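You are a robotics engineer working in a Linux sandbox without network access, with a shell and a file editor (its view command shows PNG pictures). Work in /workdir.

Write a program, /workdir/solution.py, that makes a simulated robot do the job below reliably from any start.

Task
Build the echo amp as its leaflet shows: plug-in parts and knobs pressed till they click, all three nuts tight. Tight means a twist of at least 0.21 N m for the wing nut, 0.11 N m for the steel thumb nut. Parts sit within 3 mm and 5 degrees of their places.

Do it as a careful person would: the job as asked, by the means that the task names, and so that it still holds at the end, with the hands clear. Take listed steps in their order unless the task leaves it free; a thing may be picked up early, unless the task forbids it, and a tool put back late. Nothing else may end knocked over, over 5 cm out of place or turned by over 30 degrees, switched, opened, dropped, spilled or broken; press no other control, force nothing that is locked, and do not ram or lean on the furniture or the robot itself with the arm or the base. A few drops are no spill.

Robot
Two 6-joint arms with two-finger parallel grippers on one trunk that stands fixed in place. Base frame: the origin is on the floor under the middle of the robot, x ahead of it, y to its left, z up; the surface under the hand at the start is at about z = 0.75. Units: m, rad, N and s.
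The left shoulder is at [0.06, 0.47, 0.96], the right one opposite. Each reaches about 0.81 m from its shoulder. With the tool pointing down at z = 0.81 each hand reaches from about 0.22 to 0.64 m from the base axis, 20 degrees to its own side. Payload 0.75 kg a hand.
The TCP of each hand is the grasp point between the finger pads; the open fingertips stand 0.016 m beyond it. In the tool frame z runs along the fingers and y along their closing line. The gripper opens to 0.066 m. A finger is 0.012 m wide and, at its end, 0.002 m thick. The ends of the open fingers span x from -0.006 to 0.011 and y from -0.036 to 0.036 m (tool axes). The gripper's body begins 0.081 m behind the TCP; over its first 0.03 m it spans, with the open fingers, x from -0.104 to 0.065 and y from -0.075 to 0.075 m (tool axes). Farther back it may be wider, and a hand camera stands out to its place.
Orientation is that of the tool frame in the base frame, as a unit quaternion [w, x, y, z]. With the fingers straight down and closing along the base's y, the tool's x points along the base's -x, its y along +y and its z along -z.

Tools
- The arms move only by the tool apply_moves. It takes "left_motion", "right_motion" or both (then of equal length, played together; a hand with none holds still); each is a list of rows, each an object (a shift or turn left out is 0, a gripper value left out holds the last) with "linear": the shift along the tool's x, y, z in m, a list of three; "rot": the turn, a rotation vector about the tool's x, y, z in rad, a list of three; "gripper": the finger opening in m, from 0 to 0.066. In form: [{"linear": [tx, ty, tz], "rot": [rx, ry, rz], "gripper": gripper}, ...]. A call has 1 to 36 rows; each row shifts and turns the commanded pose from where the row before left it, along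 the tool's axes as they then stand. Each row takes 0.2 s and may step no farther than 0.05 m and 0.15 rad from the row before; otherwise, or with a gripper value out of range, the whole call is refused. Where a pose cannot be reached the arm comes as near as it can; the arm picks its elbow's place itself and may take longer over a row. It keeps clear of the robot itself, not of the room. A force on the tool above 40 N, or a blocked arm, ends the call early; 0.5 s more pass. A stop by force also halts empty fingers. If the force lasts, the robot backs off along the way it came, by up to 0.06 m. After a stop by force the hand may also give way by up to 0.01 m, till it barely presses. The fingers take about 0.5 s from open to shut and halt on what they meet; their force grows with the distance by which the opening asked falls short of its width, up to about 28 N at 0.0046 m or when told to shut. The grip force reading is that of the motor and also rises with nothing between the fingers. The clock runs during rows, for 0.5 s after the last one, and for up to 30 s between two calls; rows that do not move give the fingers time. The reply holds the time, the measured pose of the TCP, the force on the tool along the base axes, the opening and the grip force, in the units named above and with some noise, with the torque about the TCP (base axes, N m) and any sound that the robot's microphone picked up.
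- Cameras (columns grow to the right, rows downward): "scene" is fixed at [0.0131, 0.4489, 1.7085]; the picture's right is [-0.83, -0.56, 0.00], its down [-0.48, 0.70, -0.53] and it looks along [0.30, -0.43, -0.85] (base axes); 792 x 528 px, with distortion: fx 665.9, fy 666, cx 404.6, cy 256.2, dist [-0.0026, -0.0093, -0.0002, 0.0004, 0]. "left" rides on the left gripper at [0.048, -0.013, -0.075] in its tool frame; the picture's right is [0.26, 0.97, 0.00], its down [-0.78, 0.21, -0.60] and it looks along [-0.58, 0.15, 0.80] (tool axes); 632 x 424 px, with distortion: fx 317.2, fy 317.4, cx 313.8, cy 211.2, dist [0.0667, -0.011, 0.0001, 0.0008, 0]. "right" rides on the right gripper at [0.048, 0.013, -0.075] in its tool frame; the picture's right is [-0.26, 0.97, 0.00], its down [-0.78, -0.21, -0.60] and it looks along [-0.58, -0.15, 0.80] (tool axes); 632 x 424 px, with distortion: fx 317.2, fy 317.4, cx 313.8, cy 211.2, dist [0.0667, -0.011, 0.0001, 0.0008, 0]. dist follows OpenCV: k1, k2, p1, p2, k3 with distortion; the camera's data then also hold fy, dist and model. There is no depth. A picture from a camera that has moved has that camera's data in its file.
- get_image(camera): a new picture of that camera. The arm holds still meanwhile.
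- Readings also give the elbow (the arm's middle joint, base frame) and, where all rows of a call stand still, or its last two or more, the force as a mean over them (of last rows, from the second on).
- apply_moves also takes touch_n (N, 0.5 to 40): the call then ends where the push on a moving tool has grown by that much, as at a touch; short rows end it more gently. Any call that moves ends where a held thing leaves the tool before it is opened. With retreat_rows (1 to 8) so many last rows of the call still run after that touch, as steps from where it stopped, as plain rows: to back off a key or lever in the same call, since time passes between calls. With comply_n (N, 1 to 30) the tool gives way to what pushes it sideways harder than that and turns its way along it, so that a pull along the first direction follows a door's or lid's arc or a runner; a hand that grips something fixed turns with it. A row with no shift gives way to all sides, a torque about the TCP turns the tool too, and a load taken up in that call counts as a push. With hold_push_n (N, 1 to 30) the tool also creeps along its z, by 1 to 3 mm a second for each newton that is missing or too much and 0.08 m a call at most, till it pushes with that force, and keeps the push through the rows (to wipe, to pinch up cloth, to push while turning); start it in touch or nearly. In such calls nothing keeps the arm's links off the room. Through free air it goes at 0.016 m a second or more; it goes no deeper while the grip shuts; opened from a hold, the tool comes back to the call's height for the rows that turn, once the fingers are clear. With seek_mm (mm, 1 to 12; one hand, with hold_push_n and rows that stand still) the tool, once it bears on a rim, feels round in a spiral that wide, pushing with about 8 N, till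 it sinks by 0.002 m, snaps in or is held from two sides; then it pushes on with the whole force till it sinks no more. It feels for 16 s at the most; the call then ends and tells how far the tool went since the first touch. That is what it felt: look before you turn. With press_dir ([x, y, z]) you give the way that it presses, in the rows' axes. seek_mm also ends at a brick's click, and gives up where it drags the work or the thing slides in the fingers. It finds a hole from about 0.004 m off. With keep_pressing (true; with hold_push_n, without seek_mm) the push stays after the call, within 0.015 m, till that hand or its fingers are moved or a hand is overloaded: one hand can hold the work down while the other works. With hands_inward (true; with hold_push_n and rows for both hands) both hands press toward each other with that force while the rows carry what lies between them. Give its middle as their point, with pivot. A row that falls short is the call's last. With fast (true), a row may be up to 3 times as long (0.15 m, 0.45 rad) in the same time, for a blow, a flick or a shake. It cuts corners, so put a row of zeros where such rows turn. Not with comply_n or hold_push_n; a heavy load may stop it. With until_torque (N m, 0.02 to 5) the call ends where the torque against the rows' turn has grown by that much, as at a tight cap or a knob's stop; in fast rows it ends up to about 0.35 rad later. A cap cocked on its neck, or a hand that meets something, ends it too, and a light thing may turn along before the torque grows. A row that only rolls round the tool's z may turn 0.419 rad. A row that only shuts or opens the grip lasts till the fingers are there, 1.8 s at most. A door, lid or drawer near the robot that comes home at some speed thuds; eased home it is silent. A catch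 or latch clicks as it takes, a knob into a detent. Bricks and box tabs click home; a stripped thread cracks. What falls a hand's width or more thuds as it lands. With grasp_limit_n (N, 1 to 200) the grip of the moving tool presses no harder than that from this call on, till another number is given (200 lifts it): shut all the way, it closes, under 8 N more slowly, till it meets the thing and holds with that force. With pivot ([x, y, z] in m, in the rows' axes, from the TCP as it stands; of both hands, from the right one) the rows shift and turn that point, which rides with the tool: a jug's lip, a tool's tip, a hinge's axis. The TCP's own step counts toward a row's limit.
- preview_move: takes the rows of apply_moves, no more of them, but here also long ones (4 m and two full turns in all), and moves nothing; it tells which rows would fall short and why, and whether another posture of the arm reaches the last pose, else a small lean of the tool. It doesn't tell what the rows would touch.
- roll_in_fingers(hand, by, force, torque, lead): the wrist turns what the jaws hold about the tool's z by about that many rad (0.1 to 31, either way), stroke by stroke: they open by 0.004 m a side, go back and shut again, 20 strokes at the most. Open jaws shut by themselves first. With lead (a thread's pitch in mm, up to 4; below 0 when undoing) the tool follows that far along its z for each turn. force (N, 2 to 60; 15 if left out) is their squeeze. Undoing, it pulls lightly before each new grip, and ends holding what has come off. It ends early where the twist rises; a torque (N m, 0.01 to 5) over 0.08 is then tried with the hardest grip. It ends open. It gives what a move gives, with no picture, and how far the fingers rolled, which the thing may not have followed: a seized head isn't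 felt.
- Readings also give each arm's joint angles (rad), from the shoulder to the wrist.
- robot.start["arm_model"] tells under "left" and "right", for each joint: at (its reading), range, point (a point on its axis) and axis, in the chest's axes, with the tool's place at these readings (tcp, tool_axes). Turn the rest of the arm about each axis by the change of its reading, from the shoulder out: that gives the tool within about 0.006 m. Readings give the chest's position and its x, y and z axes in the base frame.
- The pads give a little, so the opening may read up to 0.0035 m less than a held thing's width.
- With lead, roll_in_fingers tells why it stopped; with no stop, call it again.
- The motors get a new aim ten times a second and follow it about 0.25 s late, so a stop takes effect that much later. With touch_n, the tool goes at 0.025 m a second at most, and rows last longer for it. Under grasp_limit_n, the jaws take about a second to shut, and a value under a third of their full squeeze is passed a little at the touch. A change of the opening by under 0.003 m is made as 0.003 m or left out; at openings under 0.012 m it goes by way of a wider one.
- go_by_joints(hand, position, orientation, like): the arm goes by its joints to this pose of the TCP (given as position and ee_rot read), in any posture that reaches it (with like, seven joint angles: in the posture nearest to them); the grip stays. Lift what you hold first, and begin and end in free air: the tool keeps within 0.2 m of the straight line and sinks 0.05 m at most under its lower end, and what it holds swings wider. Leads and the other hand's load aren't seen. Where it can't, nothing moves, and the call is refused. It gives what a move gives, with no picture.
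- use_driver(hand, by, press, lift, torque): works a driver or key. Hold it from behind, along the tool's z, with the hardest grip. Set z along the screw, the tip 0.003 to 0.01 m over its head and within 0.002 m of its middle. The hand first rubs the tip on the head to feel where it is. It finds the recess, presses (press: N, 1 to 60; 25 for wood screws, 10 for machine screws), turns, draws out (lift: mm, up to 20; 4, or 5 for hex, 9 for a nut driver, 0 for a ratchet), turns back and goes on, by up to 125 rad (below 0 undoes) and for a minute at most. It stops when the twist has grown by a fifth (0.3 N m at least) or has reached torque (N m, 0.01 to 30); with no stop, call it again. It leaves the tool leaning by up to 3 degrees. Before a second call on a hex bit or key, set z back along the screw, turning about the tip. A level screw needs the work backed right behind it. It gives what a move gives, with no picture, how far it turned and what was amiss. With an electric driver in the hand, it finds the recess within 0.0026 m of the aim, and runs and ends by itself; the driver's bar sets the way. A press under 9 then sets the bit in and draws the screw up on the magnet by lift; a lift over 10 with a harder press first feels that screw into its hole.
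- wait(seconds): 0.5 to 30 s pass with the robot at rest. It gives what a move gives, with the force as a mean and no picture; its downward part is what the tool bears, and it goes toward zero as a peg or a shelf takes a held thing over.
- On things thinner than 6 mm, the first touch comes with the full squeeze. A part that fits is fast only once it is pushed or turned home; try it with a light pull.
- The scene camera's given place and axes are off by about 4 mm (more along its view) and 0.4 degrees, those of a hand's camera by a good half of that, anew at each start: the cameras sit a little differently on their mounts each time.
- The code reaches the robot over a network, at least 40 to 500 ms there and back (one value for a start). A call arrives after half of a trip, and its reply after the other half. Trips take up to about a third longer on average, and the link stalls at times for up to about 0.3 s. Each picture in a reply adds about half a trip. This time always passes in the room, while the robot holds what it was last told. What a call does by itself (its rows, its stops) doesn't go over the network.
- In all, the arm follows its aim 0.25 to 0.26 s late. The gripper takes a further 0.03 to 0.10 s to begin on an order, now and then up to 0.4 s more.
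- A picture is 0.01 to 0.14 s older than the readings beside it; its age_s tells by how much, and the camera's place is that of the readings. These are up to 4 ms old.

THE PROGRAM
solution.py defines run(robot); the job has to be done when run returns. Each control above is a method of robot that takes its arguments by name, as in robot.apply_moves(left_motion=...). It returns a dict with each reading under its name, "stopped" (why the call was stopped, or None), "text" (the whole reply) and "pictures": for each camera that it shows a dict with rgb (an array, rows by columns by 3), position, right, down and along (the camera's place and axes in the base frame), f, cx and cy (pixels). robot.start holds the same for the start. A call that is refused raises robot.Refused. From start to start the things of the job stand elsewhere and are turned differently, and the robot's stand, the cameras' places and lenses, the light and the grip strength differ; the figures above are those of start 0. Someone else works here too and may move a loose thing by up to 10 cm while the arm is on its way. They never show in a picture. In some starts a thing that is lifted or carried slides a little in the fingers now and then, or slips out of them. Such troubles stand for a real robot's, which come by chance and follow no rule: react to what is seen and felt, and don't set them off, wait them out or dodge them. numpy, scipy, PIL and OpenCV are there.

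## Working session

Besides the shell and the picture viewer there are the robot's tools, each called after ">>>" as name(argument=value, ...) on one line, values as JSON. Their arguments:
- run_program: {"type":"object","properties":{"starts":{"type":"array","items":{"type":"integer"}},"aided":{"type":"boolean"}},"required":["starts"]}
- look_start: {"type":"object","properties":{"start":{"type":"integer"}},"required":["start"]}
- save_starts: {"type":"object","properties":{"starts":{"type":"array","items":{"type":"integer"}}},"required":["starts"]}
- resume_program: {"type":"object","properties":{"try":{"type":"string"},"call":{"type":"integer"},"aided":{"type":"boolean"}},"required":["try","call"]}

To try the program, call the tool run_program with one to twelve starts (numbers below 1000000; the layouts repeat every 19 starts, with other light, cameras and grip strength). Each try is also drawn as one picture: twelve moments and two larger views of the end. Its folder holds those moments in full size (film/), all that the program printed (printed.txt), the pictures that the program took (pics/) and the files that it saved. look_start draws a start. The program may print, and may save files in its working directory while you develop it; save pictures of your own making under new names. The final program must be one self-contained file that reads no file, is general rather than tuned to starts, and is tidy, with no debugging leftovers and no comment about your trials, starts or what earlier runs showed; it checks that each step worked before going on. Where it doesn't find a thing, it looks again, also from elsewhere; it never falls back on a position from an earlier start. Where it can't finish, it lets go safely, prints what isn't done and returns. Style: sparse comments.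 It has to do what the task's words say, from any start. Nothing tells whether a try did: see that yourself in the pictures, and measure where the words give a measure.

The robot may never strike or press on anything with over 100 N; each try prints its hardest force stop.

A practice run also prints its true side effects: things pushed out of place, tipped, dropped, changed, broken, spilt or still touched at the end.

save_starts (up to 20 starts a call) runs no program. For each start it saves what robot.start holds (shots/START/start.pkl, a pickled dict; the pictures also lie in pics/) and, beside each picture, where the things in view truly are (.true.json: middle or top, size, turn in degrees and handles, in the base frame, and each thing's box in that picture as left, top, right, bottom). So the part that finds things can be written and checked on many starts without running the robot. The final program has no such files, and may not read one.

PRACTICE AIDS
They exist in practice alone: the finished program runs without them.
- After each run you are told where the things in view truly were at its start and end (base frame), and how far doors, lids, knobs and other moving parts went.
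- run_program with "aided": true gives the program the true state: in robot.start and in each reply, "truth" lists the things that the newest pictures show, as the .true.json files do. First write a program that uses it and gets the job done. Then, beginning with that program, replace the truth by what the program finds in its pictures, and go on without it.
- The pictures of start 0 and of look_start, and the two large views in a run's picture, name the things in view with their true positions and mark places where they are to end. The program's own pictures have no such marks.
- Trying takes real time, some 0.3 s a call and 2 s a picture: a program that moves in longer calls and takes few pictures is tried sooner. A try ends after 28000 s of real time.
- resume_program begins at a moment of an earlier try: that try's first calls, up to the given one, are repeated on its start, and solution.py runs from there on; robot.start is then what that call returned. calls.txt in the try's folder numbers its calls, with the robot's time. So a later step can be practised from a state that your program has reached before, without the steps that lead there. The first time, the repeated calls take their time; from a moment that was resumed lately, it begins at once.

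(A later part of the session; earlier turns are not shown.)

```bash
cd /workdir/dev; cat src/p5_arm.py src/p6_room.py
```

```text
# ---------------------------------------------------------------- the arms

UPPER_ARM = np.array([59.55, 0.0, 300.0])
FOREARM, HAND_LENGTH = 300.0, 199.7
LOWEST = np.array([-3.0, -1.7, 0.0, -3.0, 0.25, -3.0])
HIGHEST = np.array([3.0, 1.2, 3.05, 3.0, 2.17, 3.0])
STRETCH = norm(UPPER_ARM) + FOREARM
WOBBLE = spread(0.25, 0.06)
HOP = 12.0
SWAY = 0.02
# A joint trails its aim by the sag, and by the friction band against its motion.
SAG = np.array([0, -18, -8, 0, 0, 0]) * 1e-3
BAND = np.array([2.5, 14, 9, 5, 5, 4]) * 1e-3
STIFFNESS = np.array([43, 265, 106, 10.4, 37, 10.4]) * 1e3


def chain(q):
    """Tool poses from the shoulder for joint angles (..., 6), with the joints' points and axes."""
    waist = about(Z, q[..., 0])
    fore = waist @ about(Y, q[..., 1] + q[..., 2])
    rolled = fore @ about(Z, q[..., 3])
    hand = rolled @ about(Y, q[..., 4]) @ about(Z, q[..., 5])
    elbow = waist @ about(Y, q[..., 1]) @ UPPER_ARM
    wrist = elbow + FOREARM * fore[..., Z]
    points = np.stack([0 * elbow, 0 * elbow, elbow, wrist, wrist, wrist], -2)
    axes = np.stack([waist[..., Z], waist[..., Y], waist[..., Y], fore[..., Z], rolled[..., Y], hand[..., Z]], -2)
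    return pose(wrist + HAND_LENGTH * hand[..., Z], hand), points, axes


def joints_for(T):
    """Joint angles for tool poses from the shoulder, and the reach to spare (below 0: out of reach)."""
    wrist = T[..., :3, 3] - HAND_LENGTH * T[..., :3, Z]
    upper, bend = norm(UPPER_ARM), np.arctan2(UPPER_ARM[X], UPPER_ARM[Z])
    elbow = np.arccos(np.clip((norm(wrist) ** 2 - upper ** 2 - FOREARM ** 2) / (2 * upper * FOREARM), -1, 1))
    waist = np.arctan2(wrist[..., Y], wrist[..., X])
    shoulder = np.arctan2(norm(wrist[..., :2]), wrist[..., Z]) - bend
    shoulder = shoulder - np.arctan2(FOREARM * np.sin(elbow), upper + FOREARM * np.cos(elbow))
    M = np.swapaxes(about(Z, waist) @ about(Y, shoulder + elbow + bend), -1, -2) @ T[..., :3, :3]
    q = np.stack([waist, shoulder, elbow + bend, np.arctan2(M[..., 1, 2], M[..., 0, 2]),
                  np.arccos(np.clip(M[..., 2, 2], -1, 1)), np.arctan2(M[..., 2, 1], -M[..., 2, 0])], -1)
    return q, np.minimum(STRETCH - norm(wrist), 200 * np.minimum(q - LOWEST, HIGHEST - q).min(-1))


def camera_pose(picture):
    u, _, vt = np.linalg.svd(np.array([picture[k] for k in ("right", "down", "along")], float).T)
    return pose(1000 * np.array(picture["position"], float), u @ vt)


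class Arm(Frame):
    """An arm as the frame of its tool. Its state: joint offsets, joint sag and what those leave unexplained."""

    def __init__(self, robot, kalman, name):
        self.robot, self.kalman, self.name, self.parent = robot, kalman, name, None
        start = robot.start
        model, chest = start["arm_model"][name], 1000 * np.array(start["chest position"])
        self.shoulder = 1000 * np.array(model["point"][1]) + chest.round()
        self.signs = np.array([-1, 1, 1, -1, 1, -1]) if name == "left" else np.ones(6)
        self.state = np.zeros(18)
        sag = np.array([0, 0.08, 0.2, 0.5, 0.5, 0]) * DEG
        self.slot = kalman.add(self, block_diag(np.eye(6) * (1.5 * DEG) ** 2, np.diag(sag ** 2), WOBBLE))
        self.held, self.hold, self.load, self.opening, self.heard, self.parked = None, None, 0.0, 66.0, "", False
        self.read, self.q, self.lead, self.offset, self.gain = None, None, np.zeros(6), np.zeros(6), (1, 1, 1)
        self.take_in(start)
        self.read = pose(1000 * np.array(model["tcp"]) + chest.round(), Rotation.from_matrix(
            np.array(model["tool_axes"]).T).as_matrix())
        self.mount = inverse(self.read) @ camera_pose(start["pictures"][name])
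        self.aim = self.exact_joints()
        self.camera = Frame(kalman, self, self.mount, spread(2.5, 0.25))
        self.refresh()

    def take_in(self, reply):
        w, x, y, z = reply[f"{self.name}_ee_rot"]
        self.reply = reply
        self.q = np.array(reply[f"{self.name}_joint angles"])[[0, 1, 3, 4, 5, 6]] * self.signs
        self.gap = 1000 * reply[f"{self.name}_finger_gap"]
        self.force = np.array(reply[f"{self.name}_contact_force"])
        self.moved_to(pose(1000 * np.array(reply[f"{self.name}_position"]), Rotation.from_quat([x, y, z, w]).as_matrix()))

    def moved_to(self, read):
        if self.read is not None:
            step = twist_between(self.read, read)
            self.forget(norm(step[:3]) / 150 + norm(step[3:]) / 1.5)
        self.read = read
        self.refresh()

    def forget(self, amount):
        kept, last = np.exp(-amount), slice(self.slot.stop - 6, self.slot.stop)
        self.state[12:] *= kept
        self.kalman.cov[last] *= kept
        self.kalman.cov[:, last] *= kept
        self.kalman.cov[last, last] += (1 - kept ** 2) * WOBBLE

    def torques(self, q):
        T, points, axes = chain(q)
        masses = [(points[2], 9, 2), (points[3], 6, 3), (apply(T, (-20, 0, -85)), 6, 6), (T[:3, 3], self.load, 6)]
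        return sum(weight / 1000 * (axes * np.cross(at - points, -UP)).sum(1) * (np.arange(6) < carriers)
                   for at, weight, carriers in masses)

    def bend(self, q):
        return self.state[:6] + self.state[6:12] * self.torques(q)

    def twists(self, q):
        T, points, axes = chain(q)
        return np.c_[np.cross(axes, T[:3, 3] - points), axes].T

    def refresh(self):
        unread = inverse(chain(self.q)[0]) @ shifted(self.read, -self.shoulder)
        self.local = nudged(shifted(chain(self.q + self.bend(self.q))[0] @ unread, self.shoulder), self.state[12:])

    def jacobian(self):
        J, twists = np.zeros((6, len(self.kalman.cov))), self.twists(self.q + self.bend(self.q))
        J[:, self.slot] = np.c_[twists, twists * self.torques(self.q), np.eye(6)]
        return J

    def correct(self, step):
        self.state += step
        self.refresh()

    def exact_joints(self):
        """The joint readings, made finer by the pose reading."""
        weight = np.r_[np.full(3, 1 / 0.04), np.full(3, 1 / 6e-4)]
        J = self.twists(self.q) * weight[:, None]
        miss = twist_between(shifted(chain(self.q)[0], self.shoulder), self.read) * weight
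        return self.q + np.linalg.solve(J.T @ J + np.eye(6) / 3e-4 ** 2, J.T @ miss)

    def spare_reach(self, T):
        return joints_for(shifted(T, -self.shoulder))[1]

    def joints(self, T):
        """The joint readings at which the tool truly has this pose."""
        q = joints_for(shifted(nudged(T, -self.state[12:]), -self.shoulder))[0]
        return q - self.bend(q)

    def trail(self, motion):
        return SAG + BAND * np.tanh(motion / 0.006) + self.lean_on(self.load * UP, self.place)

    def call(self, control, **arguments):
        reply = getattr(self.robot, control)(**arguments)
        self.take_in(reply)
        self.heard += "".join(line for line in reply["text"].splitlines() if line.startswith("heard"))
        if reply["stopped"] or "out of reach" in reply["text"]:
            self.aim, self.lead = self.exact_joints(), np.zeros(6)
        if reply["stopped"]:
            raise Stopped(reply["stopped"])

    def follow(self, path, opening=None):
        """Plays joint aims as rows, one after another."""
        aims = [self.aim]
        for q in path:
            fine = chain(np.linspace(aims[-1], q, 21))[0]
            shift, swing = norm(np.diff(fine[:, :3, 3], axis=0)), norm(np.diff(fine[:, :3, :3], axis=0)).max(1)
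            count = int(max(20 * shift.max() / 46, 20 * swing.max() / 0.12, np.abs(q - aims[-1]).max() / 0.14)) + 1
            aims += list(np.linspace(aims[-1], q, count + 1)[1:])
        poses = chain(np.array(aims))[0]
        steps = [inverse(a) @ b for a, b in zip(poses, poses[1:])]
        self.opening = self.opening if opening is None else opening
        rows = [{"linear": (s[:3, 3] / 1000).tolist(), "rot": turn_vector(s[:3, :3]).tolist(),
                 "gripper": float(self.opening) / 1000} for s in steps]
        for k in range(0, len(rows), 36):
            self.aim = aims[min(k + 36, len(rows))]
            self.call("apply_moves", **{f"{self.name}_motion": rows[k:k + 36]})

    def grip(self, opening):
        try:
            self.follow([self.aim], opening)
        except Stopped:
            self.follow([self.aim], opening)

    def line(self, A, B, pace=25.0):
        """Joint angles along a straight way from one true pose to another."""
        step = twist_between(A, B)
        count = int(max(norm(step[:3]) / pace, norm(step[3:]) / 0.1)) + 1
        return [self.joints(nudged(A, step * (k + 1) / count)) for k in range(count)]

    def go(self, q):
        """One smooth move of the joints to these aims."""
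        T = shifted(chain(q)[0], self.shoulder)
        x, y, z, w = Rotation.from_matrix(T[:3, :3]).as_quat()
        before, self.aim = self.aim, q
        try:
            self.call("go_by_joints", hand=self.name, position=(T[:3, 3] / 1000).tolist(),
                      orientation=[w, x, y, z], like=np.insert(q * self.signs, 2, 0).tolist())
        except self.robot.Refused:
            self.aim = before
            self.follow([q, q])

    def reach(self, T):
        q = self.joints(T)
        self.go(q + self.lead + self.trail(q - self.exact_joints()))

    def land(self, T):
        """Comes down to T from a hop in which all joints move. They trail alike each time, so it learns."""
        q = self.joints(T)
        J = (lever(T[:3, 3], apply(T, PINCH)) @ self.twists(q))[:3]
        sway = np.r_[1, -np.linalg.solve(J[:, 1:4], J[:, 0]), 0, 2.5]
        size = self.held.shape.radius if self.held else 1
        up = self.joints(raised(T, HOP)) + SWAY * sway * min(1, 3.2 / np.abs(sway).max(), 80 / size)
        self.go(up + self.lead + self.trail(up - q))
        self.offset = self.lead + self.trail(q - up)
        self.go(q + self.offset)
        self.lead = np.clip(self.lead + 0.5 * np.clip(q - self.exact_joints(), -0.006, 0.006), -0.012, 0.012)

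    def sink(self, depth):
        """Goes on straight down after a landing."""
        q = self.aim - self.offset
        self.go(joints_for(raised(chain(q)[0], -depth))[0] + self.offset)

    def lean_on(self, force, point):
        """Leads the joints so that the tool, where it stands, bears on this point with this force."""
        wrench = np.r_[force, np.cross(point - self.place, force)]
        return self.twists(self.q).T @ wrench / STIFFNESS

    def rise(self, height):
        start, short = self.T, 0.0
        for _ in range(int(height / 40) + 4):
            if self.place[Z] > start[Z, 3] + height - 3:
                return
            part = min(height, self.place[Z] - start[Z, 3] + 40)
            self.reach(raised(start, part + short))
            short = np.clip(short + start[Z, 3] + part - self.place[Z], 0, 15)

    def twist(self, angle, pace, limit=np.inf):
        """Rolls in steps, by this angle or up to a torque. The joint is a spring: its lag tells the torque at each step."""
        start, turned, torques = self.aim, 0.0, [0.0]
        angle = min(angle, HIGHEST[5] - start[5])
        while turned < angle and torques[-1] < limit:
            turned = min(turned + (pace if torques[-1] < 0.7 * limit else 0.13), angle)
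            self.go(start + turned * np.eye(6)[5])
            torques.append((self.aim - self.exact_joints())[5] * STIFFNESS[5] / 1000)
        return np.array(torques[1:])

    def picture(self):
        picture = self.robot.get_image(camera=self.name)["pictures"][self.name]
        self.moved_to(camera_pose(picture) @ inverse(self.mount))
        return picture


# ---------------------------------------------------------------- room to move

def skin(near, far, pace):
    """Points on the sides of a frustum between two rectangles (z, x from, x to, y from, y to)."""
    points = []
    for z, x0, x1, y0, y1 in np.linspace(near, far, int(abs(far[0] - near[0]) / pace) + 2):
        points += [(x, y, z) for x in np.linspace(x0, x1, int((x1 - x0) / pace) + 2) for y in (y0, y1)]
        points += [(x, y, z) for y in np.linspace(y0, y1, int((y1 - y0) / pace) + 2)[1:-1] for x in (x0, x1)]
    return np.array(points)


def block(x0, x1, y0, y1, z0, z1, pace=11):
    axes = [np.linspace(a, b, int((b - a) / pace) + 2) for a, b in ((x0, x1), (y0, y1))]
    return np.r_[[(x, y, z1) for x in axes[0] for y in axes[1]], skin((z0, x0, x1, y0, y1), (z1, x0, x1, y0, y1), 22)]


TIP_POINTS = skin((16, -3, 9, 0, 2.3), (-15, -13, 16, 0, 15.5), 3.5)
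SHANK_POINTS = np.r_[skin(FINGER[1], FINGER[2], 7), skin(FINGER[2], FINGER[3], 12)]
BODY_POINTS = np.r_[block(-20, 32, -75, 75, -110, -78), block(40, 66, -27, 27, -95, -68),
                    block(-104, -60, -22, 22, -135, -88), block(-40, 40, -40, 40, -230, -110, 40)]
TRUNK = ((120, -600, 600), (155, -600, -340), (155, 340, 600))
TIGHT, EASY, WIDE = (1, 3, 7), (4, 8, 14), (14, 14, 22)


class Room:
    """A height map of the table and what stands on it, also grown sideways by some margins."""

    CORNER, SIZE = np.array([100, -900]), (850, 1700)

    def __init__(self, ground, bodies):
        self.maps = {0: ground.copy()}
        for x, y0, y1 in TRUNK:
            self.stamp(self.maps[0], np.array([(0, y0, 1100), (x, y0, 1100), (x, y1, 1100), (0, y1, 1100)]))
        for shape, T in bodies:
            for hull in shape.hulls:
                self.stamp(self.maps[0], apply(T, hull))
        grown = self.maps[0]
        for margin in range(1, max(WIDE) + 1):
            grown = cv2.dilate(grown, cv2.getStructuringElement(cv2.MORPH_CROSS if margin % 2 == 0 else cv2.MORPH_RECT, (3, 3)))
            if margin in TIGHT + EASY + WIDE:
                self.maps[margin] = grown

    @classmethod
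    def stamp(cls, heights, points):
        cells = np.clip((points[:, :2] - cls.CORNER).round().astype(np.int32), 0, np.array(cls.SIZE) - 1)
        low, high = cells.min(0), cells.max(0) + 1
        mask = np.zeros(high - low, np.uint8)
        cv2.fillConvexPoly(mask, cv2.convexHull(np.ascontiguousarray((cells - low)[:, ::-1])), 1)
        patch = heights[low[0]:high[0], low[1]:high[1]]
        np.maximum(patch, mask * np.float32(points[:, Z].max()), out=patch)

    @classmethod
    def cells(cls, points):
        return tuple(np.clip((points[..., k] - cls.CORNER[k] + 0.5).astype(np.int32), 0, cls.SIZE[k] - 1) for k in (X, Y))

    def above(self, poses, points, margin):
        """For each pose, how far the lowest of its points stays above the map."""
        batches = (placed(np.float32(poses[k:k + 200]), np.float32(points)) for k in range(0, len(poses), 200))
        return np.concatenate([(batch[..., Z] - self.maps[margin][self.cells(batch)]).min(1) for batch in batches])

    def clearance(self, poses, opening, margins):
        """For each tool pose, how far the hand could still sink."""
        least = self.above(poses, BODY_POINTS, margins[2]) - margins[2]
        for side in (-1, 1):
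            fingers = shifted(poses, side * np.reshape(opening, (-1, 1)) / 2 * poses[:, :3, Y])
            for points, margin, spare in ((TIP_POINTS, margins[0], -1.5), (SHANK_POINTS, margins[1], margins[1])):
                least = np.minimum(least, self.above(fingers, points * (1, side, 1), margin) - spare)
        return least

    def free_radius(self, points):
        """How far these points are from the nearest thing or table edge."""
        radii = cv2.distanceTransform((self.maps[0] == TABLE_Z).astype(np.uint8), cv2.DIST_L2, 3)
        return radii[self.cells(points)]

    def opening(self, T, grip):
        """The widest handy opening for a grip with the tool at T."""
        for slack, margins in ((9, EASY), (7, EASY), (5, EASY), (5, TIGHT), (4, TIGHT), (3, TIGHT)):
            opening = opening_for(grip.width, min(slack, grip.slack))
            if self.clearance(T[None], opening, margins)[0] >= 0:
                break
        return opening


def opening_for(width, slack):
    return np.minimum(66.0, width + 2 * slack)


def grasp_costs(room, arm, poses, widths, lean_cost):
    """How awkward each tool pose is for this arm; infinite where it is out of reach or room."""
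    shape, poses = poses.shape[:-2], poses.reshape(-1, 4, 4)
    widths, lean = np.broadcast_to(widths, shape).ravel(), np.pi - tilt_of(poses)
    cost = np.full(len(poses), np.inf)
    left = np.nonzero((lean < 56 * DEG) & (np.abs(poses[:, Z, Y]) < 0.15))[0]
    spare = np.minimum(arm.spare_reach(poses[left]), arm.spare_reach(raised(poses[left], 40)) + 2)
    left, spare = left[spare > 14], spare[spare > 14]
    cost[left] = lean_cost * (lean[left] / (16 * DEG)) ** 2 + 2 * np.maximum(1 - spare / 50, 0) ** 2
    for slack, margins, fine in ((7, EASY, 1.0), (4, EASY, 2.0), (3, TIGHT, np.inf)):
        if len(left):
            left = left[room.clearance(poses[left], opening_for(widths[left], slack), margins) < 0]
            cost[left] += fine
    return cost.reshape(shape)


def hoisted(arm, T, height, drawn_in):
    """T lifted to a height and drawn toward the shoulder as far as the reach asks, or farther."""
    T = raised(T, max(height - T[Z, 3], 0))
    wrist = apply(T, (0, 0, -HAND_LENGTH)) - arm.shoulder
    most = np.sqrt(max((STRETCH - 15) ** 2 - wrist[Z] ** 2, 1)) - drawn_in
    return shifted(T, -np.r_[unit(wrist[:2]), 0] * max(norm(wrist[:2]) - most, 0))


def route(room, arm, goal, opening, cargo):
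    """Joint angles that lead to the goal over everything; cargo holds points of what the hand carries."""
    start, best = arm.T, (-np.inf, None)
    for height, drawn_in in itertools.product((825, 855, 890, 930, 980, 1040), (0, 120)):
        A, B = hoisted(arm, start, height, drawn_in), hoisted(arm, goal, height, drawn_in)
        if min(arm.spare_reach(A), arm.spare_reach(B)) < -10:
            continue
        a, b = arm.joints(A), arm.joints(B)
        path = arm.line(start, A) + list(np.linspace(a, b, int(np.abs(b - a).max() / 0.04) + 2)) + arm.line(B, goal)
        poses = shifted(chain(np.array(path) + arm.bend(a))[0], arm.shoulder)
        away = np.minimum(*(np.maximum(norm((poses - end)[:, :2, 3]), 100 * norm((poses - end)[:, :3, :3]).max(1))
                            for end in (start, goal)))
        spare = np.inf
        for chosen, margins, rise in ((away > 20, WIDE, 22), ((away > 6) & (away <= 20), EASY, 8)):
            if chosen.any():
                spare = min(spare, room.clearance(poses[chosen], opening, margins).min() - rise)
                if len(cargo):
                    spare = min(spare, room.above(poses[chosen], cargo, margins[1]).min() - rise)
        if spare > best[0]:
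            best = spare, arm.line(start, A, 40) + [a, b] + arm.line(B, goal, 40)
        if spare > 0:
            break
    if best[0] < -15:
        raise Failed("no free way for the arm")
    return best[1]
```

```bash
cd /workdir/dev; cat src/p7_find.py; cat src/pA_job.py
```

```text
# ---------------------------------------------------------------- finding things

PACE = 2.0
CLUTTER = 12.0
PLAN = np.stack(np.meshgrid(np.arange(240, 800, PACE), np.arange(-800, 700, PACE), indexing="ij"), -1).astype(np.float32)


def resemblance(shades, shape):
    """How much shades look like a body, and how much they speak against its edge being near."""
    strange, like = strangeness(shades), likeness(shades, shape.colour)
    return strange * like, strange * (0.35 + 0.65 * like if shape.colour[3] > 0 else like)


class Scan:
    """A view that is searched for things not yet known. It leaves out what known bodies cover."""

    def __init__(self, view, bodies):
        self.view, self.bodies = view, []
        self.open = 1 - cv2.dilate(view.cover([]), np.ones((9, 9))).astype(np.float32)
        self.leave_out(bodies)

    def leave_out(self, bodies):
        self.bodies += bodies
        self.open *= 1 - cv2.dilate(self.view.cover(bodies), np.ones((5, 5)))

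    def plan(self, height):
        """The picture laid over the table's plan at this height: which cells it shows, and their shades."""
        camera, lens = np.float32(self.view.camera), self.view.lens
        drop, way = camera[Z, 3] - np.float32(TABLE_Z + height), PLAN - camera[:2, 3]
        local = way @ camera[:2, :3] - drop * camera[Z, :3]
        steep = way[..., X] ** 2 + way[..., Y] ** 2 < (1.5 * drop) ** 2
        seen = steep & (np.maximum(np.abs(local[..., X]), 1.5 * np.abs(local[..., Y])) < 1.1 * local[..., Z])
        pixels = np.full(PLAN.shape, -9, np.float32)
        pixels[seen] = lens.project(local[seen])
        shown = sample(self.open, pixels) > 0.99
        return shown, shade(sample(self.view.rgb, pixels)[shown] * self.view.gain)

    def window(self, shape, T, widen):
        """A coarse grid of pixels round a body, with their shades and whether they are open."""
        middle = apply(inverse(self.view.camera), apply(T, shape.middle))
        pace = max(1.0, shape.radius * self.view.lens.focal[0] / middle[Z] / 18)
        half = int(widen * shape.radius * self.view.lens.focal[0] / middle[Z] / pace) + 4
        pixels = pixel_grid(*(u + pace * np.arange(-half, half + 1) for u in self.view.lens.project(middle)))
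        return pixels, self.view.shades(pixels), sample(self.open, pixels)

    def stencil(self, shape, T, rays):
        """The body's colours in a window, its silhouette and a band round that."""
        _, index, colours = self.view.render(rays.reshape(-1, 3), [(shape, T)])
        inside = np.float32(index >= 0).reshape(rays.shape[:2])
        band = cv2.dilate(inside, np.ones((7, 7))) - cv2.dilate(inside, np.ones((3, 3)))
        return colours.reshape(*inside.shape, 4), inside, band

    def slide(self, shape, poses):
        """Shifts each pose along the table to where its silhouette fits best. Returns merits and poses."""
        pixels, shades, shown = self.window(shape, poses[0], 1.9)
        edge = len(pixels) // 5
        rays = self.view.rays(pixels[edge:-edge, edge:-edge])
        own, clutter = (np.float32(values * shown) for values in resemblance(shades, shape))
        found = []
        for T in poses:
            colours, inside, band = self.stencil(shape, T, rays)
            weight = np.float32(inside * (0.25 + likeness(shade(colours), shape.colour)))
            merits = [cv2.matchTemplate(a, b, cv2.TM_CCORR) for a, b in
                      ((own, weight), (shown, weight), (clutter, band), (shown, band))]
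            merits = merits[0] / (0.7 * merits[1] + 0.3 * weight.sum() + 1) - merits[2] / (merits[3] + 0.2 * band.sum() + 1)
            middle, best = apply(T, shape.middle), np.unravel_index(merits.argmax(), merits.shape)
            pixel = self.view.project(middle) + pixels[best] - pixels[edge, edge]
            found.append((merits.max(), shifted(T, self.view.on_level(pixel, middle[Z]) - middle)))
        return found

    def judge(self, shape, T):
        """How well the body explains its pixels, and how much of it is in sight."""
        pixels, shades, shown = self.window(shape, T, 1.05)
        colours, inside, band = self.stencil(shape, T, self.view.rays(pixels))
        strange = strangeness(shades)
        agreement = np.where(colours[..., 3] > 0, 0.3 + 0.7 * strange, strange) * likeness(shades, colours)
        clutter = resemblance(shades, shape)[1]
        merit = np.average(agreement, weights=inside * shown + 1e-6) - np.average(clutter, weights=band * shown + 1e-6)
        return merit, (inside * shown).sum() / (inside.sum() + 1)

    def sharpness(self, shape, T):
        """How good a look this view gives of the body."""
        middle = apply(T, shape.middle)
        if not self.view.shows(middle):
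            return 0.0
        pixels, _, shown = self.window(shape, T, 1.05)
        inside = self.stencil(shape, T, self.view.rays(pixels))[1]
        in_sight, size = (inside * shown).sum() / (inside.sum() + 1), np.sqrt(inside.sum()) * norm(pixels[0, 1] - pixels[0, 0])
        return in_sight ** 3 * size * unit(self.view.camera[:3, 3] - middle)[Z]


def seeds(scans, kind, allowed, count):
    """Points of the table where a patch of the body's colour and size shows."""
    shape, sums = kind.shape, np.zeros((3, *PLAN.shape[:2]), np.float32)
    for scan in scans:
        shown, shades = scan.plan(kind.perch + apply(kind.rests[-1], shape.heart)[Z])
        sums[:, shown] += (*resemblance(shades, shape), np.ones(len(shades)))
    size = 0.3 * np.sqrt(np.sort(shape.high - shape.low)[1:].prod()) / PACE
    own, clutter = (cv2.GaussianBlur(sums[k], (0, 0), sigma) / (cv2.GaussianBlur(sums[2], (0, 0), sigma) + 0.2)
                    for k, sigma in ((0, size), (1, 2.2 * size)))
    merit = allowed * own * (1 - clutter) ** 3
    peaks = np.argwhere((merit == cv2.dilate(merit, np.ones((7, 7)))) & (merit > 0.005))
    return [np.r_[PLAN[i, j], TABLE_Z] for i, j in sorted(peaks, key=lambda peak: -merit[tuple(peak)])[:count]]


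def best_scans(scans, shape, T, count):
    sharpness = np.array([scan.sharpness(shape, T) for scan in scans])
    return [k for k in np.argsort(-sharpness)[:count] if sharpness[k] > 0.15 * sharpness.max()]


def half_turned(T, shape):
    middle = apply(T, shape.middle)
    return shifted(spin(np.pi) @ shifted(T, -middle), middle)


def examine(scans, shape, T, cov):
    """Fits a guess to these views. Returns its merit and its pose."""
    for scan in scans:
        fit = scan.view.track(shape, T, cov, scan.bodies, 14 if shape.radius > 50 else 6)
        if fit.share > 0.45:
            T, cov = fit.T, np.linalg.inv(np.linalg.inv(cov) + 0.1 * fit.share ** 8 * fit.info)
    rows = []
    for scan in scans:
        fit = scan.view.track(shape, T, spread(1.5, 0.7), scan.bodies)
        rows.append((*scan.judge(shape, fit.T), fit.share))
    colours, in_sight, edges = np.transpose(rows)
    examine.last = np.round((colours.mean(), edges.mean(), in_sight.sum()), 2)
    return (colours + edges) @ in_sight ** 2 / (in_sight @ in_sight + 0.15), T


def find(scans, kind, allowed, count, cov):
    """The best candidates for a kind of part, as merit and pose."""
    shape, leads, found = kind.shape, [], []

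    def best_of(near, poses):
        return max(((*examine(near, shape, T, cov), examine.last) for T in poses), key=first)

    for point in seeds(scans, kind, allowed, count if shape.radius > 50 else 4 * count + 4):
        poses = shifted(kind.poses, point + kind.perch * UP)
        near = [scans[k] for k in best_scans(scans, shape, poses[0], 4)]
        guesses = [sorted(scan.slide(shape, poses), key=first, reverse=True)[:3] for scan in near[:2]]
        if guesses and max(guess[0][0] for guess in guesses) > 0:
            leads.append((best_of(near, [guess[0][1] for guess in guesses])[0], near, [T for _, T in sum(guesses, [])]))
    for _, near, poses in sorted(leads, key=first, reverse=True)[:count]:
        best = best_of(near, poses)
        for _ in range(3 if best[0] > 0.5 else 0):
            rest = kind.resting(best[1])
            near = [scans[k] for k in best_scans(scans, shape, rest, 4)] or near
            before, best = best[0], best_of(near, [rest, half_turned(rest, shape)] if len(kind.turns) == 1 else [rest])
            if best[0] < before + 0.04:
                break
        found.append(best)
    return sorted(found, key=first, reverse=True)


def morph(cells, operation, size):
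    disc = cv2.getStructuringElement(cv2.MORPH_ELLIPSE, (int(size / PACE) | 1,) * 2)
    return cv2.morphologyEx(cells.astype(np.uint8), operation, disc) > 0


def patch_areas(cells):
    """For each marked cell, the area of the patch that it belongs to."""
    _, labels, stats, _ = cv2.connectedComponentsWithStats(cells.astype(np.uint8))
    return cells * stats[labels, cv2.CC_STAT_AREA] * PACE ** 2


def relief(scans, bodies):
    """Heights over the plan of what is no part of the kit: low clutter, the leaning leaflet and the wall."""
    shown, bare = np.zeros((2, *PLAN.shape[:2]))
    for scan in scans:
        cells, shades = scan.plan(2)
        shown[cells] += 1
        bare[cells] += 1 - strangeness(shades)
    areas = patch_areas(morph(bare > 0.5 * shown, cv2.MORPH_OPEN, 26))
    clear = np.argwhere(areas > 0.15 * areas.max())
    table, known = np.zeros((2, *PLAN.shape[:2]), np.uint8)
    cv2.fillConvexPoly(table, cv2.convexHull(clear[:, ::-1].astype(np.int32)), 1)
    for shape, T in bodies:
        corners = (apply(T, np.vstack(shape.hulls))[:, :2] - PLAN[0, 0]) / PACE
        cv2.fillConvexPoly(known, cv2.convexHull(corners[:, ::-1].round().astype(np.int32)), 1)
    odd = patch_areas((bare < 0.3 * shown) & (table > 0) & ~morph(known, cv2.MORPH_DILATE, 8)) > 50
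    tall = odd & morph(morph(odd, cv2.MORPH_OPEN, 66), cv2.MORPH_DILATE, 30)
    behind = np.maximum.accumulate(tall & (PLAN[..., X] > 400), axis=0).cumsum(0) * PACE
    heights = np.where(table > 0, TABLE_Z + CLUTTER * odd, TABLE_Z - 1)
    heights = np.maximum(heights, (behind > 0) * (TABLE_Z + np.minimum(CLUTTER + behind / 0.215, 320)))
    heights[0], heights[int(np.percentile(clear[:, 0], 99)):] = TABLE_Z - 1, 1500
    return heights.astype(np.float32)


# ---------------------------------------------------------------- the job

# Where a hand goes to survey its side of the table: x, y, z, yaw and lean in degrees.
TOUR = ([(320, 120, 1090, 0, 8)] + [(270, y, 960, 0, 0) for y in (20, 190, 360, 520)]
        + [(400, y, 950, 0, 12) for y in (450, 250, 70)]
        + [(480, y, 970, 90, 18) for y in (130, 250, 370)] + [(480, y, 970, -90, 18) for y in (400, 280, 160)])


class Job(Bench):
    def __init__(self, robot):
        super().__init__(robot)
        self.sites, self.tours = [], 0

    def survey(self):
        """Tours the table with both hand cameras, each time along another way, till the whole kit is found."""
        for _ in range(3):
            shots, offset = [], about(Z, 2.4 * self.tours) @ (30, 0, -15) * (self.tours > 0)
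            self.tours += 1
            for arm in self.arms:
                side = np.sign(arm.shoulder[Y])
                for x, y, z, yaw, lean in TOUR:
                    R = about(Y, -lean * DEG) @ about(Z, side * (yaw + offset[Y] / 2) * DEG) @ DOWN
                    self.travel(arm, pose((x, side * y, z) + offset, R), 66)
                    shots.append((arm, arm.reply, arm.picture()))
            self.keep(shots)
            try:
                self.take_stock(shots)
            finally:
                for arm in self.arms:
                    arm.call("wait", seconds=0.5)
            if not self.missing():
                return
        raise Failed("not found: " + ", ".join(kind.name for kind in self.missing()))

    def berth(self, chassis):
        """The shift of the chassis that brings its sites best into reach, and the loose things in its way."""
        shifts = np.array([(x, y, 0) for x in range(-220, 50, 10) for y in range(-150, 160, 10)], float)
        way = np.linspace(0, 1, 13)[:, None, None, None] * shifts[:, None]
        small = [thing for thing in self.loose() if thing.kind.perch < 2 and thing.kind is not HOOD]
        free = self.room(small + [chassis]).free_radius(apply(chassis.T, chassis.shape.footprint(0, 24)) + way).min(2)
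        cost = np.where((free[2:] >= np.clip(free[0] - 1, 2, 10)).all(0) | ~shifts.any(1), 0, np.inf)
        cost += norm(shifts) / 80 + np.maximum(16 - free[-1], 0) / 8 + 0.7 * shifts.any(1)
        hinders = []
        for thing in small:
            points = apply(inverse(chassis.T), apply(thing.T, thing.shape.points[::4]) - way)
            gap = (np.abs(points[..., :2]) - chassis.shape.high[:2]).max(-1).min(2)
            hinders.append((gap < np.minimum(gap[0] - 1, 12)).any(0) | (gap[-1] < 14))
            cost += (3 if thing.kind is TONE else 1) * hinders[-1]
        for site in self.sites:
            options = []
            for arm in self.arms:
                far = norm((site.T[:3, 3] + shifts - arm.shoulder)[:, :2]) + 20 * (site.kind is HOOD)
                handed = min(norm((thing.place - arm.shoulder)[:2]) for thing in self.all_of(site.kind)) > 700
                options.append((np.maximum(far - 550, 0) / 30) ** 2 + 50 * (site.torque > 0) * (far > 580)
                               + handed * (1.5 + site.kind.shape.radius / 25))
            cost += np.min(options, 0)
        best = cost.argmin()
        print("   berth", shifts[best], round(cost[best], 1), "stay", round(cost[~shifts.any(1)][0], 1),
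              [thing.name for thing, hinder in zip(small, hinders) if hinder[best]])
        return shifts[best], [thing for thing, hinder in zip(small, hinders) if hinder[best]]

    def make_room(self):
        """Clears the way and slides the chassis to where both hands reach it."""
        chassis = self.chassis
        for _ in range(3):
            shift, hindrances = self.berth(chassis)
            lane = apply(chassis.T, chassis.shape.footprint(20))
            self.clear_away(hindrances, np.r_[lane, lane + shift])
            if not shift.any():
                return
            self.haul(chassis, shifted(chassis.T, shift))

    def make_way(self, site):
        """Puts aside the loose things that the hood would put out of reach."""
        hood = self.all_of(HOOD)[0]
        near = [thing for thing in self.loose() if thing is not hood and norm(thing.place - site.T[:3, 3]) < 220]
        self.clear_away([thing for thing in near if self.ease(thing, [hood], [(hood.shape, site.T)]) > 5],
                        apply(site.T, hood.shape.footprint(30)))

    def pick(self, site):
        """The part for a site. Like parts are shared out from right to left."""
        spare = sorted((thing for thing in self.loose() if thing.kind is site.kind), key=lambda thing: thing.place[Y])
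        places = sorted(other.T[Y, 3] for other in self.sites if other.kind is site.kind and not other.part)
        return spare[places.index(site.T[Y, 3])]

    def fill(self, site):
        """Does one step of the leaflet. A part that will not click is taken out, and turned over if it may be upside down."""
        thing = site.part or self.pick(site)
        if site.kind is HOOD and not site.part:
            self.make_way(site)
        for _ in range(3):
            if not site.part:
                self.insert(thing, site)
            if site.torque:
                self.screw(site)
            elif site.clicks and not site.done:
                self.push_home(site)
            if site.done:
                return
            site.disown()
            if not site.clicks:
                break
            if len(site.kind.rests) > 1:
                thing.local = thing.local @ site.kind.flip
        raise Failed(f"the {site.kind.name} is not seated")

    def work(self):
        """Goes on from where the job stands."""
        self.survey()
        if not any(site.part for site in self.sites):
            self.sites = leaflet(self.chassis)
            self.make_room()
        for site in self.undone():
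            self.fill(site)

    def undone(self):
        return [site for site in self.sites if not site.done]

    def build(self):
        """Works till the amp is built or the same step has gone wrong several times."""
        for arm in self.arms:
            self.measure_fingers(arm, self.robot.start["pictures"][arm.name])
        setbacks = []
        while setbacks.count(len(self.undone())) < 5:
            try:
                return self.work()
            except Failed as trouble:
                print(f"Setback: {trouble}.")
                setbacks.append(len(self.undone()))
                for arm in self.arms:
                    if not arm.parked:
                        self.free(arm)


def run(robot):
    job = Job(robot)
    job.build()
    for arm in job.arms:
        with suppress(Failed):
            job.park(arm)
    undone = [site.kind.name for site in job.undone()] if job.sites else ["everything"]
    print("Not done: " + ", ".join(undone) + "." if undone else "The amp is built.")
```

```bash
cd /workdir/dev; cat src/p8_world.py
```

```text
# ---------------------------------------------------------------- the table and its things

LYING = np.diag(np.r_[1, 1, 0.3, 0.6 * DEG, 0.6 * DEG, 3 * DEG] ** 2)
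PROPPED = spread((1, 1, 3), (2, 2, 3))
UNCALIBRATED = spread((15, 15, 12), (4, 4, 6))
ROUGH = spread((6, 6, 1.5), (0.5, 0.5, 8))
SLIPPED = spread((3, 3, 3), (5, 5, 3))
NUDGED = spread((4, 4, 0.3), (0.5, 0.5, 6))
JOLTED = spread((0.7, 0.7, 0), (0, 0, 0.25))
SHOVED = spread((4, 4, 0), (0, 0, 2))
SET_DOWN = spread((1.5, 1.5, 0.3), (0.4, 0.4, 3))
SEATED = spread((0.6, 0.6, 0.2), (0.25, 0.25, 1))
REGRASP = 3.0
LARGE_MARKS, SMALL_MARKS = (HOOD, MAIN, CHASSIS), (TONE, NUT, KNOB)
IN_HAND = spread((1.5, 0.6, 1.0), (1, 2, 1.5))
FINGERS = {side: finger_shape(side, 0) for side in (-1, 1)}
FINGER_COVERS = {side: finger_shape(side, 1.0) for side in (-1, 1)}


class Thing(Frame):
    def __init__(self, kalman, kind, T, cov):
        super().__init__(kalman, None, T, cov)
        self.kind, self.shape, self.name, self.mounted = kind, kind.shape, kind.name, kind is CHASSIS
        self.top_known, self.origin = not kind.badge, T

    @property
    def middle(self):
        return apply(self.T, self.shape.middle)

    @property
    def perched(self):
        return not self.parent and self.kind.perch > 2 and self.place[Z] > TABLE_Z + 2 and tilt_of(self.T) < 0.3


class Site:
    """Where a part belongs: on which other site, how high above its seat it enters, and which points must line up."""

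    def __init__(self, kind, under, place, entry=0.0, keys=((0, 0, 0),), play=0.6, clicks=False, torque=0.0):
        self.kind, self.under, self.local, self.entry = kind, under, pose(place), entry
        self.keys, self.play, self.clicks, self.torque = np.array(keys, float), play, clicks, torque
        self.part, self.arm, self.done = None, None, False

    @property
    def base(self):
        return self.under.part

    @property
    def T(self):
        return (self.base or self.under).T @ self.local

    def miss(self, thing):
        """How far the thing's key points are off sideways, and how high above the seat."""
        off = apply(inverse(self.T) @ thing.T, self.keys) - self.keys
        return norm(off[:, :2]).max(), off[:, Z].mean()

    def disown(self):
        """Counts the part as loose again."""
        self.part.attach(None)
        self.part.mounted, self.part = False, None

    def give_up(self):
        self.disown()
        raise Failed(f"the {self.kind.name} is not in its place")


def leaflet(chassis):
    """The sites in the order of the leaflet's steps."""
    def socket(kind, x, y, *_, **options):
        return Site(kind, main, (x, y, 1.6), 4.7, clicks=True, **options)

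    root = Site(CHASSIS, None, (0, 0, 0))
    root.part = chassis
    tone = Site(TONE, root, (0, -46, 30), 8.5, [(-71, 6, 0), (71, 6, 0)], 0.8)
    main = Site(MAIN, root, (34, 30, 17.1), 8.5, [(-53, -22, 0), (53, -22, 0)], 0.8)
    return [Site(RING, root, (*POST, 7), 46), Site(DISC, root, (*POST, 33), 20),
            Site(WING, root, (*POST, 41.7), 11.3, torque=0.21), tone, main,
            socket(FUSE, *SOCKETS["fuse"]), socket(RELAY, *SOCKETS["relay"]), *(socket(CAP, *at) for at in CAP_SOCKETS),
            socket(SINK, *SOCKETS["sink"], keys=[(-20, 0, 0), (20, 0, 0)]),
            socket(BLUE_MODULE, *SOCKETS["blue"]), socket(RED_MODULE, *SOCKETS["red"]),
            Site(HOOD, root, (0, 0, 7), 15.4, [(*at, 0) for at in STUDS], 0.9),
            *(Site(NUT, root, (*at, 61), 11, torque=0.11) for at in STUDS),
            *(Site(KNOB, tone, (x, 0, 33), 12, clicks=True) for x, _ in SHAFTS)]


class World:
    """The table with its things, as far as the cameras have shown them."""

    def __init__(self, robot):
        self.robot, self.kalman, self.things = robot, Filter(), []
        self.arms = [Arm(robot, self.kalman, name) for name in HANDS]
        self.ground, self.searched = np.full(Room.SIZE, TABLE_Z, np.float32), PLAN[..., X] < 660

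    @property
    def chassis(self):
        return self.things[0]

    def other(self, arm):
        return self.arms[arm is self.arms[0]]

    def add(self, kind, T, cov):
        self.things.append(Thing(self.kalman, kind, T, cov))
        return self.things[-1]

    def all_of(self, kind):
        return [thing for thing in self.things if thing.kind is kind]

    def loose(self):
        return [thing for thing in self.things if not thing.mounted and not thing.parent]

    def bodies(self, without=()):
        return [(thing.shape, thing.T) for thing in self.things if thing not in without]

    def room(self, without=()):
        return Room(self.ground, [(t.shape, t.T) for t in self.things if t not in without and t.parent not in self.arms])

    def view(self, arm, picture=None):
        picture = picture or arm.picture()
        tool = inverse(arm.camera.local)
        own = [(FINGER_COVERS[side], tool @ pose((0, side * arm.gap / 2, 0))) for side in (-1, 1)]
        view = View(picture, arm.camera.T, own, arm.gain)
        arm.gain = view.gain
        return view

    def fit(self, view, H, shape, T, others, doubt=0):
        cov = self.kalman.doubt(H) + doubt
        J = view.jacobian(apply(T, shape.middle)[None], T[:3, 3])[0]
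        reach = min(3 * np.sqrt(np.linalg.eigvalsh(J @ cov @ J.T).max()), 45)
        return view.track(shape, T, cov, others, reach if reach > 4 else 0)

    def accept(self, view, arm, H, T, fit, floor):
        soften = np.linalg.inv(np.eye(6) + fit.info @ floor)
        self.kalman.update(H, soften @ fit.info, soften @ (fit.info @ twist_between(T, fit.T) + fit.pull))
        view.camera = arm.camera.T

    def measure(self, view, arm, thing, doubt=None, least=0.55):
        """Fits a known thing to the picture and, if it matches, learns from that. With doubt, it may have shifted."""
        if not view.shows(thing.middle, thing.shape.radius):
            return False
        T, others = thing.T, [(t.shape, t.T) for t in self.things if t is not thing]
        if thing.kind in (BLUE_MODULE, RED_MODULE) and thing.perched:
            others.append((RACK, T))
        H = thing.against(arm.camera)
        mover = self.chassis if doubt is SHOVED else thing
        thing.fit = fit = self.fit(view, H, thing.shape, T, others)
        if doubt is not None and fit.share < 0.9:
            A = lever(mover.place, thing.place)
            wider = self.fit(view, H, thing.shape, T, others, A @ doubt @ A.T)
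            if wider.share > max(fit.share + 0.08, 0.55) and wider.count > 60 * (doubt is SHOVED):
                thing.fit = fit = wider
        if fit.share < (0.4 if thing is arm.held else least) or fit.count < 15:
            return False
        step = twist_between(T, fit.T)
        surprise = (step @ fit.info @ step - 2 * np.trace(fit.info @ self.kalman.doubt(H))) / fit.count - 0.7
        if doubt is not None and surprise > 0:
            mover.loosen(doubt * min(surprise / 25, 1))
        size, ray = thing.shape.radius, thing.middle - view.camera[:3, 3]
        floor = spread(0.12, 0.15 / size / DEG)
        floor[:3, :3] += np.outer(ray, ray) * (0.2 / size) ** 2
        self.accept(view, arm, H, T, fit, floor)
        return True

    def measure_fingers(self, arm, picture=None):
        view = self.view(arm, picture)
        view.own = []
        for side in (-1, 1):
            T = arm.T @ pose((0, side * arm.gap / 2, 0))
            H = arm.against(arm.camera, T[:3, 3])
            fit = self.fit(view, H, FINGERS[side], T, [])
            if fit.share > 0.6:
                self.accept(view, arm, H, T, fit, spread(0.3, 0.3))

    def bearings(self, view, arm, but=None):
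        """Measures parts of the amp, which may have slid as a whole. Tells whether one was seen."""
        seen = False
        for kind in LARGE_MARKS + SMALL_MARKS:
            for mark in self.all_of(kind):
                if mark.mounted and mark is not but:
                    seen |= self.measure(view, arm, mark, SHOVED if kind in LARGE_MARKS and not seen else None)
        return seen

    def look(self, arm, thing, doubt=None, at_amp=False):
        """Measures a thing in a new picture, and the amp too if asked. Tells whether they were seen; a large thing may hide the amp."""
        view = self.view(arm)
        placed = not at_amp or self.bearings(view, arm, thing) or thing.shape.radius > 50
        return self.measure(view, arm, thing, doubt) and placed

    def recall(self, shot):
        """The view of an earlier picture, from where its camera is now believed to have been."""
        arm, reply, picture = shot
        arm.take_in(reply)
        arm.moved_to(camera_pose(picture) @ inverse(arm.mount))
        return self.view(arm, picture)

    def scans(self, shots, without=()):
        return [Scan(self.recall(shot), self.bodies(without)) for shot in shots]

    def sightings(self, shots):
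        """Guesses at the chassis in single pictures of an arm whose errors are still unknown, the best first."""
        found = []
        for shot in shots:
            scan = Scan(self.recall(shot), [])
            found += [(merit, T, shot) for merit, T, _ in find([scan], CHASSIS, PLAN[..., X] < 640, 2, UNCALIBRATED)[:1]]
            if found and found[-1][0] > 1.25:
                break
        return sorted((guess for guess in found if guess[0] > 0.75), key=lambda guess: -guess[0])

    def anchor(self, shots):
        """Finds the chassis, and by it the arms' largest errors."""
        found = [self.sightings([shot for shot in shots if shot[0] is arm]) for arm in self.arms]
        pairs = [(a, b) for a, b in itertools.product(*found) if norm(twist_between(a[1], b[1]) * (1, 1, 1, 0, 0, 250)) < 120]
        if not pairs:
            raise Failed("the chassis is not in sight")
        pair = max(pairs, key=lambda pair: pair[0][0] + pair[1][0])
        chassis = self.add(CHASSIS, CHASSIS.resting(pair[0][1]), spread((60, 60, 1), (0.1, 0.1, 20)))
        for _, T, shot in pair:
            view, arm = self.recall(shot), shot[0]
            H = chassis.against(arm.camera)
            fit = view.track(chassis.shape, chassis.T, self.kalman.doubt(H), start=T)
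            self.accept(view, arm, H, chassis.T, fit, spread(1, 0.5))
        self.study(shots, chassis)

    def study(self, shots, thing):
        """Measures a thing in all these pictures, the surest ones first."""
        for least in (0.8, 0.7, 0.55):
            shots = [shot for shot in shots if not self.measure(self.recall(shot), shot[0], thing, least=least)]

    def discover(self, shots, scans, kind):
        """Adds the missing things of a kind that the scans show."""
        count, cov, line = KIT[kind] - len(self.all_of(kind)), PROPPED if kind is TONE else LYING, ""
        for merit, T, *dbg in find(scans, kind, self.searched, count + 2, cov + ROUGH):
            middle = apply(T, kind.shape.middle)
            if all(norm(middle - thing.middle) > 12 for thing in self.things):
                line += f" {merit:.2f}" + "*" * int(count and merit > 0.85)
                if count and merit > 0.85:
                    count -= 1
                    thing = self.add(kind, kind.resting(T), cov + ROUGH * (1, 1, 0, 0, 0, 1))
                    best = best_scans(scans, kind.shape, T, 3) if kind.shape.radius < 50 else range(len(shots))
                    self.study([shots[k] for k in best], thing)
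                    for scan in scans:
                        scan.leave_out([(thing.shape, thing.T)])
        print("|" + kind.name[:4] + line if line else "", end="")

    def chart(self, scans):
        """Maps what stands on the table besides the kit."""
        heights = relief(scans, self.bodies())
        self.searched = (heights >= TABLE_Z) & (heights <= TABLE_Z + CLUTTER)
        cells = [np.clip((Room.CORNER[k] + np.arange(Room.SIZE[k]) - PLAN[0, 0, k]) / PACE + 0.5, 0, PLAN.shape[k] - 1)
                 for k in (X, Y)]
        self.ground = heights[np.ix_(*(axis.astype(int) for axis in cells))]
        for thing in self.things:
            if thing.perched:
                Room.stamp(self.ground, apply(thing.T, thing.shape.footprint(-6 if thing.kind is MAIN else 4)))

    def review(self, shots):
        """Forgets the loose things that are no longer where they were, and with a bare chassis everything."""
        for shot in shots:
            self.bearings(self.recall(shot), shot[0])
        doubtful = self.loose() + [self.chassis] * (len(self.loose()) == len(self.things) - 1)
        scans = self.scans(shots, doubtful)
        for thing in doubtful:
            seen = [self.measure(self.recall(shots[k]), shots[k][0], thing, SET_DOWN, 0.6)
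                    for k in best_scans(scans, thing.shape, thing.T, 4)]
            if seen and np.mean(seen) < 0.5:
                print("   gone", thing.name, seen)
                self.things = [other for other in self.things if other is not thing and thing.kind is not CHASSIS]

    def take_stock(self, shots):
        """Finds the kit in the pictures of a tour, the large parts first, as they teach the arms' errors."""
        if self.things:
            self.review(shots)
        if not self.things:
            self.anchor(shots)
        for kind in self.missing():
            if kind.shape.radius > 50:
                self.discover(shots, self.scans(shots), kind)
        scans = self.scans(shots)
        self.chart(scans)
        for _ in range(2):
            for kind in self.missing():
                self.discover(shots, scans, kind)
            self.chart(scans)

    def missing(self):
        return [kind for kind, count in KIT.items() if len(self.all_of(kind)) < count]
```

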